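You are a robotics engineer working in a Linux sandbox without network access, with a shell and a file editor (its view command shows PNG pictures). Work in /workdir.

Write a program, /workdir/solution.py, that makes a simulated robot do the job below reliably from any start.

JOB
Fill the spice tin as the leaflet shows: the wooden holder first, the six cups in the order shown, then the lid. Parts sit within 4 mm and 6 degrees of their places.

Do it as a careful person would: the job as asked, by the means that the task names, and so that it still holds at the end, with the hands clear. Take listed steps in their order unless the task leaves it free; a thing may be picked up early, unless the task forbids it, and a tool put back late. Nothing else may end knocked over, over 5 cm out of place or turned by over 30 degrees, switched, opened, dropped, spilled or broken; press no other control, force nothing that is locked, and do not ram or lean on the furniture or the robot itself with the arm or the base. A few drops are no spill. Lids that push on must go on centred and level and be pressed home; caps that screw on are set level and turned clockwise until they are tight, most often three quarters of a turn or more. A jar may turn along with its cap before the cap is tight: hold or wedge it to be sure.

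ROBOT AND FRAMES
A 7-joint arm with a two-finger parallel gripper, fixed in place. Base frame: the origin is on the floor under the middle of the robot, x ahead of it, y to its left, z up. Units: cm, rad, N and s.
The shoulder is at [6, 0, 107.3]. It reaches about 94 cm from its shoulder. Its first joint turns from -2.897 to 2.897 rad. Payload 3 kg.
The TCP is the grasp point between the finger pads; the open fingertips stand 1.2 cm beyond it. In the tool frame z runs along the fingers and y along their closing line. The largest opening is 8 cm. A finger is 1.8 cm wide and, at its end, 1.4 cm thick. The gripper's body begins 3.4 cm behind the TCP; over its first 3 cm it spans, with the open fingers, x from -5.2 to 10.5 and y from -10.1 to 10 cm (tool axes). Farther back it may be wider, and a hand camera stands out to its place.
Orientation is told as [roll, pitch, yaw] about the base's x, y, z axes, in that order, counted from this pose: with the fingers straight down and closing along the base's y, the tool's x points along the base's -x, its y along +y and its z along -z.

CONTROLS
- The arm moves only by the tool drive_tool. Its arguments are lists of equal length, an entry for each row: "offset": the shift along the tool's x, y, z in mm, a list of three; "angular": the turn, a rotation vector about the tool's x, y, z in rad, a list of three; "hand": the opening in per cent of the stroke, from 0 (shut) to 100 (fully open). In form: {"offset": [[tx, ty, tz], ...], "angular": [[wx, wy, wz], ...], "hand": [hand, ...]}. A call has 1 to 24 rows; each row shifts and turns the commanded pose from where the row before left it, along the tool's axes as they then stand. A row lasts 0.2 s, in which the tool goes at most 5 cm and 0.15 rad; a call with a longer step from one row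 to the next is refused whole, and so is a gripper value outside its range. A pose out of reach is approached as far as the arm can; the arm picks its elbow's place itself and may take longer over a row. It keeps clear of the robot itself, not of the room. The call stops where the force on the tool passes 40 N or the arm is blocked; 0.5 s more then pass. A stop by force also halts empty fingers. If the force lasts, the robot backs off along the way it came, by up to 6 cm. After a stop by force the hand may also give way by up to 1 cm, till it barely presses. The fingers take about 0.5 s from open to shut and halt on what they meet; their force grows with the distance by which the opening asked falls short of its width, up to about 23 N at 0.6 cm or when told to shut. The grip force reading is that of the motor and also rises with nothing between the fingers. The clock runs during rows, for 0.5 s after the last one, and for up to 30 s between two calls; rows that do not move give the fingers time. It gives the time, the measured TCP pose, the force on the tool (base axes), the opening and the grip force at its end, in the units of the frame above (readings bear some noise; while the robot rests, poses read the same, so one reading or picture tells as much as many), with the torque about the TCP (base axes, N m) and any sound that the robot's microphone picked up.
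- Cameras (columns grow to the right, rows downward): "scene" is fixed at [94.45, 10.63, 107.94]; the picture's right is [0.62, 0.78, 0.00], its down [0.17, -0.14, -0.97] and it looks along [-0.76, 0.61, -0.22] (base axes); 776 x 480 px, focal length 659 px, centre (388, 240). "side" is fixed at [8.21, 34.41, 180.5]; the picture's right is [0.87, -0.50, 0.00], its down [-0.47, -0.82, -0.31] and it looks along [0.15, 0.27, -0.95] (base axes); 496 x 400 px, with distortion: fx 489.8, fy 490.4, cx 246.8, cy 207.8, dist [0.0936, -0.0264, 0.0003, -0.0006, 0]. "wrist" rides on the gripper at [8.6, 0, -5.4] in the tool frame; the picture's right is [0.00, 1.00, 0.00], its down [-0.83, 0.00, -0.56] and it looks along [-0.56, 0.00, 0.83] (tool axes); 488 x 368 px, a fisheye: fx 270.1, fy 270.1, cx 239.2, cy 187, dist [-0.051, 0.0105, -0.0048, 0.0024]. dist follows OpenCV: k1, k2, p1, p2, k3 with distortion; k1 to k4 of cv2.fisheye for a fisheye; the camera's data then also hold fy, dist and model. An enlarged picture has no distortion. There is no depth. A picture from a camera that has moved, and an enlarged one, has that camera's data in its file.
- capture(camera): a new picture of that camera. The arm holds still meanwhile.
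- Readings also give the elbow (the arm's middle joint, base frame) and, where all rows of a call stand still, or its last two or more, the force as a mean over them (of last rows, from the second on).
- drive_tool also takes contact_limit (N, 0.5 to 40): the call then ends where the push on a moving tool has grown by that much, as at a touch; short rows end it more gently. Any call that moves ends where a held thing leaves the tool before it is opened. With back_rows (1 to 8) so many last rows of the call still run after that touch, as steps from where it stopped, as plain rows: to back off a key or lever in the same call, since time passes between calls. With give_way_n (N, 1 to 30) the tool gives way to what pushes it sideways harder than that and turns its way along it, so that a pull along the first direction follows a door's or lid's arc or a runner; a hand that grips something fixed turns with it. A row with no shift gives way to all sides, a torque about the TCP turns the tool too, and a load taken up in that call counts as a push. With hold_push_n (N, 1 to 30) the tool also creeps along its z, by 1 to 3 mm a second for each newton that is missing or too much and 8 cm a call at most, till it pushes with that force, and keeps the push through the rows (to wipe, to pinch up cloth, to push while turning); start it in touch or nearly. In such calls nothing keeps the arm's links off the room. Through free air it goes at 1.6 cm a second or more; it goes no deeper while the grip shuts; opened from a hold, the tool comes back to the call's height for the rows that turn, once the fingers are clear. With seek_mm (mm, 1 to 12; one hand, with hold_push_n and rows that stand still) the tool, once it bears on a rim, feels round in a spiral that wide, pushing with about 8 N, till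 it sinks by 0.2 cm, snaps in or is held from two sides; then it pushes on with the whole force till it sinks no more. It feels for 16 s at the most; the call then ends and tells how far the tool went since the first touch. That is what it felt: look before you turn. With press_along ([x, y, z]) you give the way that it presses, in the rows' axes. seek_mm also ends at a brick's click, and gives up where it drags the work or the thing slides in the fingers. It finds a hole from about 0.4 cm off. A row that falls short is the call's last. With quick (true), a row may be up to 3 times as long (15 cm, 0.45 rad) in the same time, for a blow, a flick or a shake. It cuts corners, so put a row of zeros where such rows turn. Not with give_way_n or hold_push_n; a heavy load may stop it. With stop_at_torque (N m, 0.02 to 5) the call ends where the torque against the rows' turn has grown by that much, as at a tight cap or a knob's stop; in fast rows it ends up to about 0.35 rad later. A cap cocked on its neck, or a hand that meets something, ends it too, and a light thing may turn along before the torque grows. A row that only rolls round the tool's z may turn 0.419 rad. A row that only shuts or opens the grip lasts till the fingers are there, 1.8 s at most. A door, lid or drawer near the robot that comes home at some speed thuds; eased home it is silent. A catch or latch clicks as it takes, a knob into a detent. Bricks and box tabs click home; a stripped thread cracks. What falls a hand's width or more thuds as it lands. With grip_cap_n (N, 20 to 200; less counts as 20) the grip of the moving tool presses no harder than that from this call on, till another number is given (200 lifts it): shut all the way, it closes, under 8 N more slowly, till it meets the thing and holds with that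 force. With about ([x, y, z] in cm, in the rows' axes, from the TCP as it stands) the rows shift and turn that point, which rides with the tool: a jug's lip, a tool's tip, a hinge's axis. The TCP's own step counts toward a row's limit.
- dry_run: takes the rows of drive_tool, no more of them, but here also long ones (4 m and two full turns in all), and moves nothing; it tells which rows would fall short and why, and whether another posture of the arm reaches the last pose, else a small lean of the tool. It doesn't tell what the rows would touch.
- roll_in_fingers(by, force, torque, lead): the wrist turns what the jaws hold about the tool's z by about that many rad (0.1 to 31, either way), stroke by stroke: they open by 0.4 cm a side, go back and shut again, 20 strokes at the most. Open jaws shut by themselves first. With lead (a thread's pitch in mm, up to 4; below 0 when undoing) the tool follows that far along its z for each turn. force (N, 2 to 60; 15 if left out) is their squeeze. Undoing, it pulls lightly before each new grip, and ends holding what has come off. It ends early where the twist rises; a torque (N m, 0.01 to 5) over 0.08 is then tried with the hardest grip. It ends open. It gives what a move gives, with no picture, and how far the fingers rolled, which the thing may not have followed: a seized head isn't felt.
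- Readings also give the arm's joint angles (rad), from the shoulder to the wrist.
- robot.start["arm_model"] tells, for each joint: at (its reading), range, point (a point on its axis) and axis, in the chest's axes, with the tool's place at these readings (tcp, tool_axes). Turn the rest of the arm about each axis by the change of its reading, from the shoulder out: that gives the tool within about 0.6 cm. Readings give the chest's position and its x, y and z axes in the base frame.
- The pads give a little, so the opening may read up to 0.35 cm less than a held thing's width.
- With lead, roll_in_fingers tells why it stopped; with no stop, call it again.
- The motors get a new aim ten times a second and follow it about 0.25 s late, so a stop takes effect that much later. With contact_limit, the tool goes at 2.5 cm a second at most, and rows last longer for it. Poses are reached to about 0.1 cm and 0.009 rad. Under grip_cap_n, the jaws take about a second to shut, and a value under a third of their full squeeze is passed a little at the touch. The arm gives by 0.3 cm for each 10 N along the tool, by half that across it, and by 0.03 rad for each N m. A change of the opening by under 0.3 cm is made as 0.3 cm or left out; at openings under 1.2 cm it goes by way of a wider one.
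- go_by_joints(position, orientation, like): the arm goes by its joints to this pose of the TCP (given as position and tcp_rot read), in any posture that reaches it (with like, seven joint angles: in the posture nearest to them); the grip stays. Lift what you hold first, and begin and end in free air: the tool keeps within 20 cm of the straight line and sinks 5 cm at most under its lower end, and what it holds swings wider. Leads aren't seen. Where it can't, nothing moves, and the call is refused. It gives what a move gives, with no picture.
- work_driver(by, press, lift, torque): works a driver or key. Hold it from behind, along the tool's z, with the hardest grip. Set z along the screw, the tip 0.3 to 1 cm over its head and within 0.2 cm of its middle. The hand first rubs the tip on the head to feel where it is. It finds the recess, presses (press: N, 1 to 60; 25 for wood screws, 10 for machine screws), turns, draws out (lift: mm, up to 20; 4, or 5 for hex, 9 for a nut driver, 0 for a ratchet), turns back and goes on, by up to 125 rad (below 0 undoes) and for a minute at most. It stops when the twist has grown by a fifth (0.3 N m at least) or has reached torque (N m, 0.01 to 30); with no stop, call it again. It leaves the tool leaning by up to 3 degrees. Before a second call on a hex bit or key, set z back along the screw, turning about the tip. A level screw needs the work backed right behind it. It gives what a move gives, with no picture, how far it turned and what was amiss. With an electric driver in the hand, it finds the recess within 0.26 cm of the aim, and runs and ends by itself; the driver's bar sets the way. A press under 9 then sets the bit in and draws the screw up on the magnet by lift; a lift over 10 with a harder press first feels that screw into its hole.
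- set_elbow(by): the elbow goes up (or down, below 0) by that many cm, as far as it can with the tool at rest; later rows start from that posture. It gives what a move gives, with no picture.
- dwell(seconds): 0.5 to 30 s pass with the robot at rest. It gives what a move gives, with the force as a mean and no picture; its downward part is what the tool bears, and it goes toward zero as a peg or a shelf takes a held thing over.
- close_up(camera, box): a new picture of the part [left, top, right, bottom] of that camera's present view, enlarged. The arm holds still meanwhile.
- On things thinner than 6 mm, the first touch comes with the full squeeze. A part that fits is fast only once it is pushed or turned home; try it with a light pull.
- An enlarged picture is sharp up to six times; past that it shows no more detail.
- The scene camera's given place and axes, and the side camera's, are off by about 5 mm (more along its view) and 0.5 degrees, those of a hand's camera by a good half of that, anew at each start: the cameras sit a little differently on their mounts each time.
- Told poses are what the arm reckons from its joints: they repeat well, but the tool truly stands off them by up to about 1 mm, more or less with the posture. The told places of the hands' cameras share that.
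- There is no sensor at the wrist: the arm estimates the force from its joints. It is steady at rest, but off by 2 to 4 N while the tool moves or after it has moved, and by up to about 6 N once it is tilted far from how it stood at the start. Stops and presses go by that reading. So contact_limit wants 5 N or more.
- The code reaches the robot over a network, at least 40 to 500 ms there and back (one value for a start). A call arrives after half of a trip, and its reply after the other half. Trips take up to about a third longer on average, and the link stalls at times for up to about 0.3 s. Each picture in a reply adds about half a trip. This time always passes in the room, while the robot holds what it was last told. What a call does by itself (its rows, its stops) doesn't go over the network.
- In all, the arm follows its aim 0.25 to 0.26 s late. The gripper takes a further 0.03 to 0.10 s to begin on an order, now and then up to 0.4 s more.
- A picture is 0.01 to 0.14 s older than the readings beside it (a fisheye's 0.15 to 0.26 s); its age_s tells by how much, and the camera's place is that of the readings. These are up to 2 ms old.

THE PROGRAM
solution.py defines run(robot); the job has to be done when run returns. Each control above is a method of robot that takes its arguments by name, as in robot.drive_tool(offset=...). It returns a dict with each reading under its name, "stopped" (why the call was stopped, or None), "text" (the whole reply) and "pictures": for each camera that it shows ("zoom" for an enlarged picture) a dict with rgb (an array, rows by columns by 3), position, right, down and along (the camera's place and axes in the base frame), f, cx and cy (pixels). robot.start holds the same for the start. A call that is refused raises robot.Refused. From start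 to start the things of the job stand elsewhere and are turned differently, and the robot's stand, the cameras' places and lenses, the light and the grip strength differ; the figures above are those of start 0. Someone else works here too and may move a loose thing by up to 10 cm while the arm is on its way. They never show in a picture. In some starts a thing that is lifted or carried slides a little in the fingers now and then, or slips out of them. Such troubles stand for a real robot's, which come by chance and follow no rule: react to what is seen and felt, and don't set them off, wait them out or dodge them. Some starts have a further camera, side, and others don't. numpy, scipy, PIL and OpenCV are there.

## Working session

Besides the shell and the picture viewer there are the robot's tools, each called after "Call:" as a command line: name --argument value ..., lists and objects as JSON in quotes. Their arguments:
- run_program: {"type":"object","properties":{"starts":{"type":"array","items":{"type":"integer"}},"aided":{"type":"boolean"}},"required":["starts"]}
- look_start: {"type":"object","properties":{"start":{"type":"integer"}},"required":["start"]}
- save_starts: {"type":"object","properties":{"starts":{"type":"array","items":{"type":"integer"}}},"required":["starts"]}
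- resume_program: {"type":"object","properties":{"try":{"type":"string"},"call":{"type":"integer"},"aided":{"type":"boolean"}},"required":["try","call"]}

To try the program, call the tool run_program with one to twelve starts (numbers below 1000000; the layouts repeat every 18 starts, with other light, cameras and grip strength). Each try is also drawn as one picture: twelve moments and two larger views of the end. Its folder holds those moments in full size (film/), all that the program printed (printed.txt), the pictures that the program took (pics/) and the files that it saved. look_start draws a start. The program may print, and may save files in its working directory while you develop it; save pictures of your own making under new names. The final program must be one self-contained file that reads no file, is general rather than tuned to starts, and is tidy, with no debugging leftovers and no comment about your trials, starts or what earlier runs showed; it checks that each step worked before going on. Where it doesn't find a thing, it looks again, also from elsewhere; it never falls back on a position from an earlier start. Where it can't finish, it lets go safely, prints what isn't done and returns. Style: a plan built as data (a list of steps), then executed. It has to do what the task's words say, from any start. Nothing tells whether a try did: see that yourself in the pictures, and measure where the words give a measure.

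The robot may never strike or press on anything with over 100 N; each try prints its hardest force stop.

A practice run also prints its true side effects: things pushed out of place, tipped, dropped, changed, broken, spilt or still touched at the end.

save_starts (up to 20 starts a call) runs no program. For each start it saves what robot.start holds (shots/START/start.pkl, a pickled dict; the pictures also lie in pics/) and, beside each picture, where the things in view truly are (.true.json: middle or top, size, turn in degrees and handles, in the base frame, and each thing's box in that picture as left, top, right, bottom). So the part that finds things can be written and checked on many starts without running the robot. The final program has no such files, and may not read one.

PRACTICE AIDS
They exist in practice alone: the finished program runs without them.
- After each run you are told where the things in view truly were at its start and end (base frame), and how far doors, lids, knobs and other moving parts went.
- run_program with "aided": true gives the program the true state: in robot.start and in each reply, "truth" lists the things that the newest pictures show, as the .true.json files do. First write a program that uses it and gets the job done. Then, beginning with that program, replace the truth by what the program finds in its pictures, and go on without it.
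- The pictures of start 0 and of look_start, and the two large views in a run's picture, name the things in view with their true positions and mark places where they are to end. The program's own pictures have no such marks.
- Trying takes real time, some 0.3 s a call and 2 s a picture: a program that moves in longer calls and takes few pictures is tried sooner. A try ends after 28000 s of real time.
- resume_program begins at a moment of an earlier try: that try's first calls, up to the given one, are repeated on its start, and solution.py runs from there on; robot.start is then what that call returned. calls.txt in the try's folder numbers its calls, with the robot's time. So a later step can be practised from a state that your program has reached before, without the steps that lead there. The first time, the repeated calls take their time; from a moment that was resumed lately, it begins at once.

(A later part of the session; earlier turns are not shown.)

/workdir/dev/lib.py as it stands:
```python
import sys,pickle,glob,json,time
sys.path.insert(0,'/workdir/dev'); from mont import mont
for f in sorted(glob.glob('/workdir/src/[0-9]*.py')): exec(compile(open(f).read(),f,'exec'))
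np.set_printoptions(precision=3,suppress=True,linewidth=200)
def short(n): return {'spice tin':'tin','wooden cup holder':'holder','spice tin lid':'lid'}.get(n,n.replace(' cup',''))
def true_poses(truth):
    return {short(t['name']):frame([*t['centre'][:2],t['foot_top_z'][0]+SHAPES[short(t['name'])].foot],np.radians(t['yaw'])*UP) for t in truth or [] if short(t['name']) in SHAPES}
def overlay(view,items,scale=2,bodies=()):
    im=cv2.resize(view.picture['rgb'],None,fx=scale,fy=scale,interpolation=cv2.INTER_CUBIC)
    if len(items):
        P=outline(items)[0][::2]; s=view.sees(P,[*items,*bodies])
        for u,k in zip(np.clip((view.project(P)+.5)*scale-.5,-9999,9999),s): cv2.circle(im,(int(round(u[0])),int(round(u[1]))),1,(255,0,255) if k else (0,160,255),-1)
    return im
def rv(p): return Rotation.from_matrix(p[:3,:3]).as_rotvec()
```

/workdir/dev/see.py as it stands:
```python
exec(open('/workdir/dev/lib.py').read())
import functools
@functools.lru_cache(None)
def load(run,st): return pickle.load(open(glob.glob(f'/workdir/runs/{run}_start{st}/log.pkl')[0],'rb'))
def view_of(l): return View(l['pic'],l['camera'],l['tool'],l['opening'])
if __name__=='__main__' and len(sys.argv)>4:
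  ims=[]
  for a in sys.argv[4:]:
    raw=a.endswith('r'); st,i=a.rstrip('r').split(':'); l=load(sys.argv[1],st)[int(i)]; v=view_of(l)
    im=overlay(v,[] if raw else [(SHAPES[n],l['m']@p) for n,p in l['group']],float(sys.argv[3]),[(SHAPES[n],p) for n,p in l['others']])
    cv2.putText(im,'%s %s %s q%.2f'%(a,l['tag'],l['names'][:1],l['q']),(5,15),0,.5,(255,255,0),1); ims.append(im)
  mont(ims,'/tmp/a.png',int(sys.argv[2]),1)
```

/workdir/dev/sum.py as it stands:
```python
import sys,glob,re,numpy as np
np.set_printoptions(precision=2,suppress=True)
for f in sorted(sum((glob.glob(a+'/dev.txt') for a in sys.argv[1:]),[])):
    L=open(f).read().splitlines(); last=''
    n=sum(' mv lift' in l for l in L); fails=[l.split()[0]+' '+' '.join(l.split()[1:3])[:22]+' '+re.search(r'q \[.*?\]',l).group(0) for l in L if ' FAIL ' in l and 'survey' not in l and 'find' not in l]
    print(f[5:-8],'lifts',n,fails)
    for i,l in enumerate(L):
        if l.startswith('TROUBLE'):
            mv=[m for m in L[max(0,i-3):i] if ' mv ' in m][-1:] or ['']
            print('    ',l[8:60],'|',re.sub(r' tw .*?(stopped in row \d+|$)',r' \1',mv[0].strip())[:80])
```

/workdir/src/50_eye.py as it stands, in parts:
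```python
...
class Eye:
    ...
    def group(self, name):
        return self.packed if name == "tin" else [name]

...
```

Call:
run_program --starts '[40,41,42,43,44,45,46,47,48,49,50,51]' --aided true

```text
start 40: the program ran to its end; ended at 562 s after 318 calls; force stops 0; side effects: none; picture: runs/012_start40/film.png
truly, at the start (base frame, cm): spice tin middle [18.0, 71.3, 76.6], turned -176.0 degrees; wooden cup holder middle [-10.5, 68.2, 76.1], turned 46.0 degrees; turmeric cup middle [35.6, 50.9, 76.1], turned 76.0 degrees; chilli cup middle [-7.8, 48.1, 76.1], turned 35.0 degrees; fennel cup middle [49.0, 49.1, 76.1], turned 1.0 degrees; cumin cup middle [14.2, 47.3, 76.1], turned 115.0 degrees; mustard cup middle [22.2, 46.4, 76.1], turned -99.0 degrees; salt cup middle [8.2, 55.5, 76.1], turned 95.0 degrees; spice tin lid middle [44.9, 70.0, 75.6], turned 167.0 degrees
truly, at the end (base frame, cm): spice tin middle [18.0, 71.4, 76.6], turned -176.0 degrees; wooden cup holder middle [18.0, 71.5, 76.5], turned 0.0 degrees; turmeric cup middle [24.2, 71.5, 76.5], turned 4.0 degrees; chilli cup middle [21.1, 76.8, 76.5], turned 1.0 degrees; fennel cup middle [14.9, 76.8, 76.5], turned 71.0 degrees; cumin cup middle [11.8, 71.4, 76.5], turned -131.0 degrees; mustard cup middle [14.9, 66.1, 76.5], turned 97.0 degrees; salt cup middle [21.1, 66.1, 76.5], turned 110.0 degrees; spice tin lid middle [18.0, 71.4, 80.2], turned -167.0 degrees
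turmeric: it slipped out of the fingers
mustard: it slipped out of the fingers
The tin is filled and its lid is on.

start 41: the program ran to its end; ended at 471 s after 288 calls; force stops 0; side effects: none; picture: runs/012_start41/film.png
truly, at the start (base frame, cm): spice tin middle [21.2, 70.6, 76.6], turned 176.0 degrees; wooden cup holder middle [-3.5, 72.2, 76.1], turned -177.0 degrees; turmeric cup middle [37.7, 49.2, 76.1], turned -146.0 degrees; chilli cup middle [-6.3, 50.2, 76.1], turned 12.0 degrees; fennel cup middle [46.3, 52.5, 76.1], turned -94.0 degrees; cumin cup middle [26.6, 49.3, 76.1], turned -75.0 degrees; mustard cup middle [59.0, 55.3, 76.1], turned 64.0 degrees; salt cup middle [11.2, 49.7, 76.1], turned 105.0 degrees; spice tin lid middle [50.6, 71.2, 75.6], turned -92.0 degrees
truly, at the end (base frame, cm): spice tin middle [21.2, 70.7, 76.6], turned 176.0 degrees; wooden cup holder middle [21.2, 70.7, 76.5], turned 178.0 degrees; turmeric cup middle [27.4, 70.5, 76.5], turned 147.0 degrees; chilli cup middle [24.5, 76.0, 76.5], turned -31.0 degrees; fennel cup middle [18.3, 76.2, 76.5], turned -35.0 degrees; cumin cup middle [15.0, 71.0, 76.5], turned 33.0 degrees; mustard cup middle [17.9, 65.5, 76.5], turned -106.0 degrees; salt cup middle [24.1, 65.3, 76.5], turned 123.0 degrees; spice tin lid middle [21.1, 70.5, 80.2], turned -69.0 degrees
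fennel: it is not between the fingers
The tin is filled and its lid is on.

start 42: the program ran to its end; ended at 445 s after 295 calls; force stops 0; side effects: none; picture: runs/012_start42/film.png
truly, at the start (base frame, cm): spice tin middle [13.3, 67.0, 76.6], turned 84.0 degrees; wooden cup holder middle [-13.3, 67.4, 76.1], turned -37.0 degrees; turmeric cup middle [31.2, 50.1, 76.1], turned 101.0 degrees; chilli cup middle [-14.5, 49.0, 76.1], turned 114.0 degrees; fennel cup middle [47.5, 51.5, 76.1], turned 1.0 degrees; cumin cup middle [14.2, 48.6, 76.1], turned -98.0 degrees; mustard cup middle [22.5, 48.5, 76.1], turned -56.0 degrees; salt cup middle [-3.5, 48.4, 76.1], turned 88.0 degrees; spice tin lid middle [40.7, 68.1, 75.6], turned 99.0 degrees
truly, at the end (base frame, cm): spice tin middle [13.3, 67.0, 76.6], turned 84.0 degrees; wooden cup holder middle [13.3, 67.1, 76.5], turned -56.0 degrees; turmeric cup middle [19.4, 67.5, 76.5], turned 30.0 degrees; chilli cup middle [16.0, 72.8, 76.5], turned 73.0 degrees; fennel cup middle [9.8, 72.3, 76.5], turned 76.0 degrees; cumin cup middle [7.1, 66.7, 76.5], turned 1.0 degrees; mustard cup middle [10.6, 61.6, 76.5], turned 106.0 degrees; salt cup middle [16.7, 61.9, 76.5], turned 97.0 degrees; spice tin lid middle [13.3, 67.1, 80.2], turned 125.0 degrees
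lid: it slipped out of the fingers
The tin is filled and its lid is on.

start 43: the program ran to its end; ended at 413 s after 270 calls; force stops 0; side effects: none; picture: runs/012_start43/film.png
truly, at the start (base frame, cm): spice tin middle [23.0, 66.5, 76.6], turned 180.0 degrees; wooden cup holder middle [0.6, 62.2, 76.1], turned 93.0 degrees; turmeric cup middle [36.2, 48.1, 76.1], turned 94.0 degrees; chilli cup middle [-3.6, 45.8, 76.1], turned 95.0 degrees; fennel cup middle [47.9, 48.5, 76.1], turned -133.0 degrees; cumin cup middle [19.8, 51.4, 76.1], turned 117.0 degrees; mustard cup middle [29.0, 50.3, 76.1], turned -171.0 degrees; salt cup middle [3.8, 45.2, 76.1], turned -169.0 degrees; spice tin lid middle [45.9, 68.1, 75.6], turned -173.0 degrees
truly, at the end (base frame, cm): spice tin middle [23.0, 66.5, 76.6], turned -180.0 degrees; wooden cup holder middle [23.0, 66.6, 76.5], turned 56.0 degrees; turmeric cup middle [29.2, 66.1, 76.5], turned 34.0 degrees; chilli cup middle [26.6, 71.7, 76.5], turned 35.0 degrees; fennel cup middle [20.3, 72.2, 76.5], turned -68.0 degrees; cumin cup middle [16.7, 67.1, 76.5], turned -147.0 degrees; mustard cup middle [19.5, 61.5, 76.5], turned -1.0 degrees; salt cup middle [25.6, 61.0, 76.5], turned -154.0 degrees; spice tin lid middle [23.1, 66.6, 80.2], turned -153.0 degrees
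The tin is filled and its lid is on.

start 44: the program ran to its end; ended at 464 s after 275 calls; force stops 0; side effects: none; picture: runs/012_start44/film.png
truly, at the start (base frame, cm): spice tin middle [70.1, 41.5, 76.6], turned -48.0 degrees; wooden cup holder middle [54.1, 69.5, 76.1], turned -100.0 degrees; turmeric cup middle [76.2, 6.1, 76.1], turned 66.0 degrees; chilli cup middle [39.0, 55.9, 76.1], turned 15.0 degrees; fennel cup middle [68.9, 19.6, 76.1], turned 28.0 degrees; cumin cup middle [51.8, 32.7, 76.1], turned 139.0 degrees; mustard cup middle [61.2, 24.3, 76.1], turned 4.0 degrees; salt cup middle [42.6, 42.1, 76.1], turned 34.0 degrees; spice tin lid middle [89.2, 26.4, 75.6], turned -137.0 degrees
truly, at the end (base frame, cm): spice tin middle [70.1, 41.5, 76.6], turned -48.0 degrees; wooden cup holder middle [70.2, 41.6, 76.5], turned -107.0 degrees; turmeric cup middle [74.4, 37.0, 76.5], turned 3.0 degrees; chilli cup middle [76.3, 43.0, 76.5], turned -27.0 degrees; fennel cup middle [72.0, 47.5, 76.5], turned 86.0 degrees; cumin cup middle [66.0, 46.2, 76.5], turned -129.0 degrees; mustard cup middle [64.1, 40.2, 76.5], turned 172.0 degrees; salt cup middle [68.3, 35.7, 76.5], turned 42.0 degrees; spice tin lid middle [70.2, 41.6, 80.2], turned -114.0 degrees
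The tin is filled and its lid is on.

start 45: the program ran to its end; ended at 433 s after 271 calls; force stops 0; side effects: none; picture: runs/012_start45/film.png
truly, at the start (base frame, cm): spice tin middle [26.2, 63.4, 76.6], turned 174.0 degrees; wooden cup holder middle [0.8, 58.8, 76.1], turned -174.0 degrees; turmeric cup middle [35.8, 45.9, 76.1], turned -2.0 degrees; chilli cup middle [-3.2, 42.3, 76.1], turned 178.0 degrees; fennel cup middle [51.4, 41.8, 76.1], turned 49.0 degrees; cumin cup middle [17.5, 43.1, 76.1], turned -74.0 degrees; mustard cup middle [26.0, 47.5, 76.1], turned 169.0 degrees; salt cup middle [6.3, 43.1, 76.1], turned 26.0 degrees; spice tin lid middle [52.0, 61.6, 75.6], turned 173.0 degrees
truly, at the end (base frame, cm): spice tin middle [26.2, 63.4, 76.6], turned 174.0 degrees; wooden cup holder middle [26.2, 63.5, 76.5], turned 172.0 degrees; turmeric cup middle [32.3, 62.6, 76.5], turned -75.0 degrees; chilli cup middle [29.9, 68.5, 76.5], turned 135.0 degrees; fennel cup middle [23.9, 69.2, 76.5], turned 121.0 degrees; cumin cup middle [20.0, 64.3, 76.5], turned 18.0 degrees; mustard cup middle [22.4, 58.5, 76.5], turned -23.0 degrees; salt cup middle [28.4, 57.7, 76.5], turned 38.0 degrees; spice tin lid middle [26.1, 63.4, 80.2], turned -164.0 degrees
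The tin is filled and its lid is on.

start 46: the program ran to its end; ended at 462 s after 271 calls; force stops 0; side effects: none; picture: runs/012_start46/film.png
truly, at the start (base frame, cm): spice tin middle [21.0, 60.4, 76.6], turned 169.0 degrees; wooden cup holder middle [-5.4, 59.6, 76.1], turned -17.0 degrees; turmeric cup middle [23.8, 43.5, 76.1], turned 168.0 degrees; chilli cup middle [4.4, 43.1, 76.1], turned 98.0 degrees; fennel cup middle [45.8, 40.4, 76.1], turned -98.0 degrees; cumin cup middle [13.9, 42.9, 76.1], turned -110.0 degrees; mustard cup middle [32.7, 37.1, 76.1], turned 150.0 degrees; salt cup middle [4.8, 35.5, 76.1], turned -88.0 degrees; spice tin lid middle [50.8, 56.1, 75.6], turned 96.0 degrees
truly, at the end (base frame, cm): spice tin middle [21.0, 60.4, 76.6], turned 169.0 degrees; wooden cup holder middle [21.0, 60.5, 76.5], turned -64.0 degrees; turmeric cup middle [27.3, 60.0, 76.5], turned 89.0 degrees; chilli cup middle [24.6, 65.7, 76.5], turned 68.0 degrees; fennel cup middle [18.4, 66.1, 76.5], turned -27.0 degrees; cumin cup middle [14.8, 61.0, 76.5], turned -19.0 degrees; mustard cup middle [17.4, 55.3, 76.5], turned -30.0 degrees; salt cup middle [23.6, 54.9, 76.5], turned -72.0 degrees; spice tin lid middle [21.0, 60.4, 80.2], turned 127.0 degrees
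The tin is filled and its lid is on.

start 47: the program ran to its end; ended at 476 s after 287 calls; force stops 0; side effects: none; picture: runs/012_start47/film.png
truly, at the start (base frame, cm): spice tin middle [17.0, 56.0, 76.6], turned -172.0 degrees; wooden cup holder middle [-7.8, 59.8, 76.1], turned 14.0 degrees; turmeric cup middle [43.9, 43.1, 76.1], turned -33.0 degrees; chilli cup middle [-14.0, 42.2, 76.1], turned -82.0 degrees; fennel cup middle [33.6, 43.0, 76.1], turned -52.0 degrees; cumin cup middle [14.8, 35.8, 76.1], turned 18.0 degrees; mustard cup middle [23.7, 39.0, 76.1], turned 168.0 degrees; salt cup middle [5.1, 40.4, 76.1], turned 86.0 degrees; spice tin lid middle [43.3, 63.6, 75.6], turned -172.0 degrees
truly, at the end (base frame, cm): spice tin middle [17.0, 56.0, 76.6], turned -172.0 degrees; wooden cup holder middle [17.0, 56.1, 76.5], turned -1.0 degrees; turmeric cup middle [23.3, 56.0, 76.5], turned -94.0 degrees; chilli cup middle [20.3, 61.5, 76.5], turned -133.0 degrees; fennel cup middle [14.0, 61.5, 76.5], turned 8.0 degrees; cumin cup middle [10.8, 56.3, 76.5], turned 116.0 degrees; mustard cup middle [13.8, 50.8, 76.5], turned -26.0 degrees; salt cup middle [20.0, 50.7, 76.5], turned 104.0 degrees; spice tin lid middle [17.0, 56.0, 80.2], turned -144.0 degrees
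mustard: the arm was stopped (stopped in row 14: the force on the tool changed by as much as was asked; the commanded pose now lies on the row's line, as far along as the tool got)
The tin is filled and its lid is on.

start 48: the program ran to its end; ended at 463 s after 270 calls; force stops 0; side effects: none; picture: runs/012_start48/film.png
truly, at the start (base frame, cm): spice tin middle [22.5, 62.6, 76.6], turned -90.0 degrees; wooden cup holder middle [-1.0, 64.5, 76.1], turned 9.0 degrees; turmeric cup middle [32.3, 44.0, 76.1], turned -105.0 degrees; chilli cup middle [-4.9, 48.0, 76.1], turned -48.0 degrees; fennel cup middle [51.8, 43.7, 76.1], turned 138.0 degrees; cumin cup middle [18.5, 41.9, 76.1], turned 70.0 degrees; mustard cup middle [40.7, 41.2, 76.1], turned 62.0 degrees; salt cup middle [4.4, 43.3, 76.1], turned -94.0 degrees; spice tin lid middle [44.8, 61.4, 75.6], turned -177.0 degrees
truly, at the end (base frame, cm): spice tin middle [22.5, 62.6, 76.6], turned -90.0 degrees; wooden cup holder middle [22.5, 62.7, 76.5], turned -5.0 degrees; turmeric cup middle [28.7, 62.1, 76.5], turned 179.0 degrees; chilli cup middle [26.0, 67.8, 76.5], turned -93.0 degrees; fennel cup middle [19.9, 68.4, 76.5], turned -152.0 degrees; cumin cup middle [16.2, 63.2, 76.5], turned 165.0 degrees; mustard cup middle [18.9, 57.5, 76.5], turned -113.0 degrees; salt cup middle [25.0, 57.1, 76.5], turned -79.0 degrees; spice tin lid middle [22.6, 62.7, 80.2], turned -152.0 degrees
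The tin is filled and its lid is on.

start 49: the program ran to its end; ended at 508 s after 281 calls; force stops 0; side effects: none; picture: runs/012_start49/film.png
truly, at the start (base frame, cm): spice tin middle [54.2, 28.4, 76.6], turned -131.0 degrees; wooden cup holder middle [37.8, 44.6, 76.1], turned 48.0 degrees; turmeric cup middle [53.3, -0.8, 76.1], turned -59.0 degrees; chilli cup middle [21.5, 40.3, 76.1], turned -140.0 degrees; fennel cup middle [63.6, 0.0, 76.1], turned 142.0 degrees; cumin cup middle [35.2, 13.3, 76.1], turned -66.0 degrees; mustard cup middle [45.4, 10.2, 76.1], turned 143.0 degrees; salt cup middle [27.0, 30.2, 76.1], turned 29.0 degrees; spice tin lid middle [75.1, 13.4, 75.6], turned 113.0 degrees
truly, at the end (base frame, cm): spice tin middle [54.2, 28.4, 76.6], turned -131.0 degrees; wooden cup holder middle [54.2, 28.5, 76.5], turned 10.0 degrees; turmeric cup middle [58.2, 23.8, 76.5], turned -119.0 degrees; chilli cup middle [60.4, 29.6, 76.5], turned 165.0 degrees; fennel cup middle [56.3, 34.3, 76.5], turned -148.0 degrees; cumin cup middle [50.2, 33.2, 76.5], turned 34.0 degrees; mustard cup middle [48.1, 27.4, 76.5], turned -42.0 degrees; salt cup middle [52.2, 22.7, 76.5], turned 29.0 degrees; spice tin lid middle [54.2, 28.4, 80.2], turned 143.0 degrees
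The tin is filled and its lid is on.

start 50: the program ran to its end; ended at 618 s after 316 calls; force stops 0; side effects: none; picture: runs/012_start50/film.png
truly, at the start (base frame, cm): spice tin middle [29.9, 65.5, 76.6], turned -174.0 degrees; wooden cup holder middle [4.6, 65.5, 76.1], turned -170.0 degrees; turmeric cup middle [47.0, 47.5, 76.1], turned -168.0 degrees; chilli cup middle [-0.4, 45.6, 76.1], turned -154.0 degrees; fennel cup middle [32.7, 40.0, 76.1], turned -81.0 degrees; cumin cup middle [45.3, 38.9, 76.1], turned 5.0 degrees; mustard cup middle [32.7, 48.9, 76.1], turned 30.0 degrees; salt cup middle [18.0, 45.5, 76.1], turned -139.0 degrees; spice tin lid middle [56.6, 64.4, 75.6], turned -83.0 degrees
truly, at the end (base frame, cm): spice tin middle [29.9, 65.5, 76.6], turned -174.0 degrees; wooden cup holder middle [29.9, 65.7, 76.5], turned 170.0 degrees; turmeric cup middle [36.1, 64.6, 76.5], turned 121.0 degrees; chilli cup middle [33.9, 70.4, 76.5], turned 159.0 degrees; fennel cup middle [27.9, 71.5, 76.5], turned -24.0 degrees; cumin cup middle [23.8, 66.8, 76.5], turned 116.0 degrees; mustard cup middle [25.9, 61.0, 76.5], turned -160.0 degrees; salt cup middle [31.9, 59.9, 76.5], turned -124.0 degrees; spice tin lid middle [30.0, 65.6, 80.2], turned -57.0 degrees
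chilli: it slipped out of the fingers
mustard: it slipped out of the fingers
The tin is filled and its lid is on.

start 51: the program ran to its end; ended at 467 s after 296 calls; force stops 0; side effects: none; picture: runs/012_start51/film.png
truly, at the start (base frame, cm): spice tin middle [18.6, 69.6, 76.6], turned -179.0 degrees; wooden cup holder middle [-7.6, 70.1, 76.1], turned 1.0 degrees; turmeric cup middle [38.7, 49.8, 76.1], turned 44.0 degrees; chilli cup middle [-11.1, 52.7, 76.1], turned 180.0 degrees; fennel cup middle [48.1, 52.1, 76.1], turned -155.0 degrees; cumin cup middle [12.0, 49.4, 76.1], turned -59.0 degrees; mustard cup middle [22.0, 51.2, 76.1], turned -169.0 degrees; salt cup middle [1.6, 47.7, 76.1], turned -88.0 degrees; spice tin lid middle [42.8, 69.8, 75.6], turned 177.0 degrees
truly, at the end (base frame, cm): spice tin middle [18.6, 69.6, 76.6], turned -179.0 degrees; wooden cup holder middle [18.6, 69.7, 76.5], turned -1.0 degrees; turmeric cup middle [24.8, 69.6, 76.5], turned -82.0 degrees; chilli cup middle [21.8, 75.0, 76.5], turned 134.0 degrees; fennel cup middle [15.5, 75.1, 76.5], turned -85.0 degrees; cumin cup middle [12.4, 69.8, 76.5], turned 30.0 degrees; mustard cup middle [15.5, 64.4, 76.5], turned -16.0 degrees; salt cup middle [21.7, 64.2, 76.5], turned -74.0 degrees; spice tin lid middle [18.5, 69.6, 80.2], turned -158.0 degrees
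turmeric: it slipped out of the fingers
The tin is filled and its lid is on.
```

```bash
cd /workdir && python dev/sum.py 'runs/012*'; cat > dev/slips.py <<'E'
import sys,glob,re,numpy as np
np.set_printoptions(precision=1,suppress=True)
V=lambda p,l:np.array([float(x) for x in re.search(p+r' \[(.*?)\]',l).group(1).split()])
for f in sorted(sum((glob.glob(a+'/dev.txt') for a in sys.argv[1:]),[])):
    L=open(f).read().splitlines()
    for i,l in enumerate(L):
        if l.startswith('TROUBLE it slipped'):
            p=[m for m in L[:i] if re.match(r'#\d+ pick \w+ OK',m)][-1]; n=p.split()[2]
            q=[m for m in L[i:] if re.match(r'#\d+ find\S* %s OK'%n,m)][:1]; t=[m for m in L[:i] if re.match(r'#\d+ \S* tin\S* OK',m)][-1]
            a=V('at',p); b=V('at',q[0]) if q else a*np.nan; c=V('at',t)
            print(f[5:-8],n,L[i-1].split()[1],'stop %.1f'%np.linalg.norm((V('to',L[i-1])-a)[:2]),'landed %.1f from home, %.1f from tin (home %.1f)'%(np.linalg.norm((b-a)[:2]),np.linalg.norm((b-c)[:2]),np.linalg.norm((a-c)[:2])),'z',b[2])
E
python dev/slips.py 'runs/009*' 'runs/010*' 'runs/012*'
```

```text
012_start40 lifts 10 ['#18 pick hold q [0.14, 0.04, 0.28]']
     it slipped out of the fingers | mv lift t183 n6  to [35.6  50.97 84.97] stopped in row 5: the held thing left th
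     it slipped out of the fingers | mv bring t419 n29  to [21.63 50.29 85.07] stopped in row 6: the held thing left 
012_start41 lifts 8 ['#61 pick fenn q [0.13, 0.12, 0.13]']
     it is not between the fingers | mv pick t243 n17 {'contact_limit': 7} to [46.55 52.9  78.55] 
012_start42 lifts 9 []
     it slipped out of the fingers | mv bring t387 n11  to [26.66 65.98 83.53] stopped in row 7: the held thing left 
012_start43 lifts 8 []
012_start44 lifts 8 []
012_start45 lifts 8 []
012_start46 lifts 8 []
012_start47 lifts 8 []
     the arm was stopped (stopped in row 14: the force on | mv pick t342 n17 {'contact_limit': 7} to [23.98 39.39 79.38] stopped in row 14: 
012_start48 lifts 8 []
012_start49 lifts 8 []
012_start50 lifts 10 []
     it slipped out of the fingers | mv bring t141 n20  to [ 8.63 56.6  84.99] stopped in row 8: the held thing left 
     it slipped out of the fingers | mv lift t454 n6  to [32.98 49.3  84.97] stopped in row 6: the held thing left th
012_start51 lifts 9 []
     it slipped out of the fingers | mv bring t158 n19  to [36.22 55.02 85.04] stopped in row 6: the held thing left 
009_start10 fenn pick stop 0.5 landed 1.7 from home, 30.3 from tin (home 32.0) z 78.22
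009_start10 salt pick stop 0.5 landed 1.8 from home, 23.7 from tin (home 24.4) z 78.21
009_start2 salt pick stop 0.5 landed 1.3 from home, 26.9 from tin (home 28.2) z 78.2
009_start5 salt pick stop 0.5 landed 1.4 from home, 23.6 from tin (home 23.3) z 78.2
009_start7 must pick stop 0.5 landed nan from home, nan from tin (home 17.4) z nan
010_start10 fenn bring stop 14.9 landed 7.7 from home, 24.5 from tin (home 31.9) z 78.22
010_start15 must lift stop 0.4 landed 0.1 from home, 18.8 from tin (home 18.8) z 78.29
010_start17 turm lift stop 0.1 landed 4.9 from home, 15.5 from tin (home 19.6) z 78.21
010_start17 lid bring stop 9.5 landed 5.8 from home, 19.9 from tin (home 25.1) z 74.68
010_start18 hold bring stop 9.6 landed 5.2 from home, 21.9 from tin (home 27.1) z 75.82
010_start18 chil lift stop 0.1 landed 0.3 from home, 33.3 from tin (home 33.5) z 78.35
012_start40 turm lift stop 0.1 landed 1.3 from home, 26.1 from tin (home 26.9) z 78.19
012_start40 must bring stop 3.9 landed 2.2 from home, 23.2 from tin (home 25.4) z 78.17
012_start42 lid bring stop 14.2 landed 9.2 from home, 18.3 from tin (home 27.5) z 77.38
012_start50 chil bring stop 14.2 landed 9.4 from home, 27.3 from tin (home 36.2) z 78.16
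012_start50 must lift stop 0.5 landed 2.2 from home, 18.3 from tin (home 17.0) z 78.15
012_start51 turm bring stop 5.8 landed 3.5 from home, 24.9 from tin (home 28.4) z 78.19
```

```bash
cd /workdir && python dev/see.py 011 3 1.05 37:42r 38:60r 39:97r 38:65r 38:75r 39:102r
```

```text
(no output)
```

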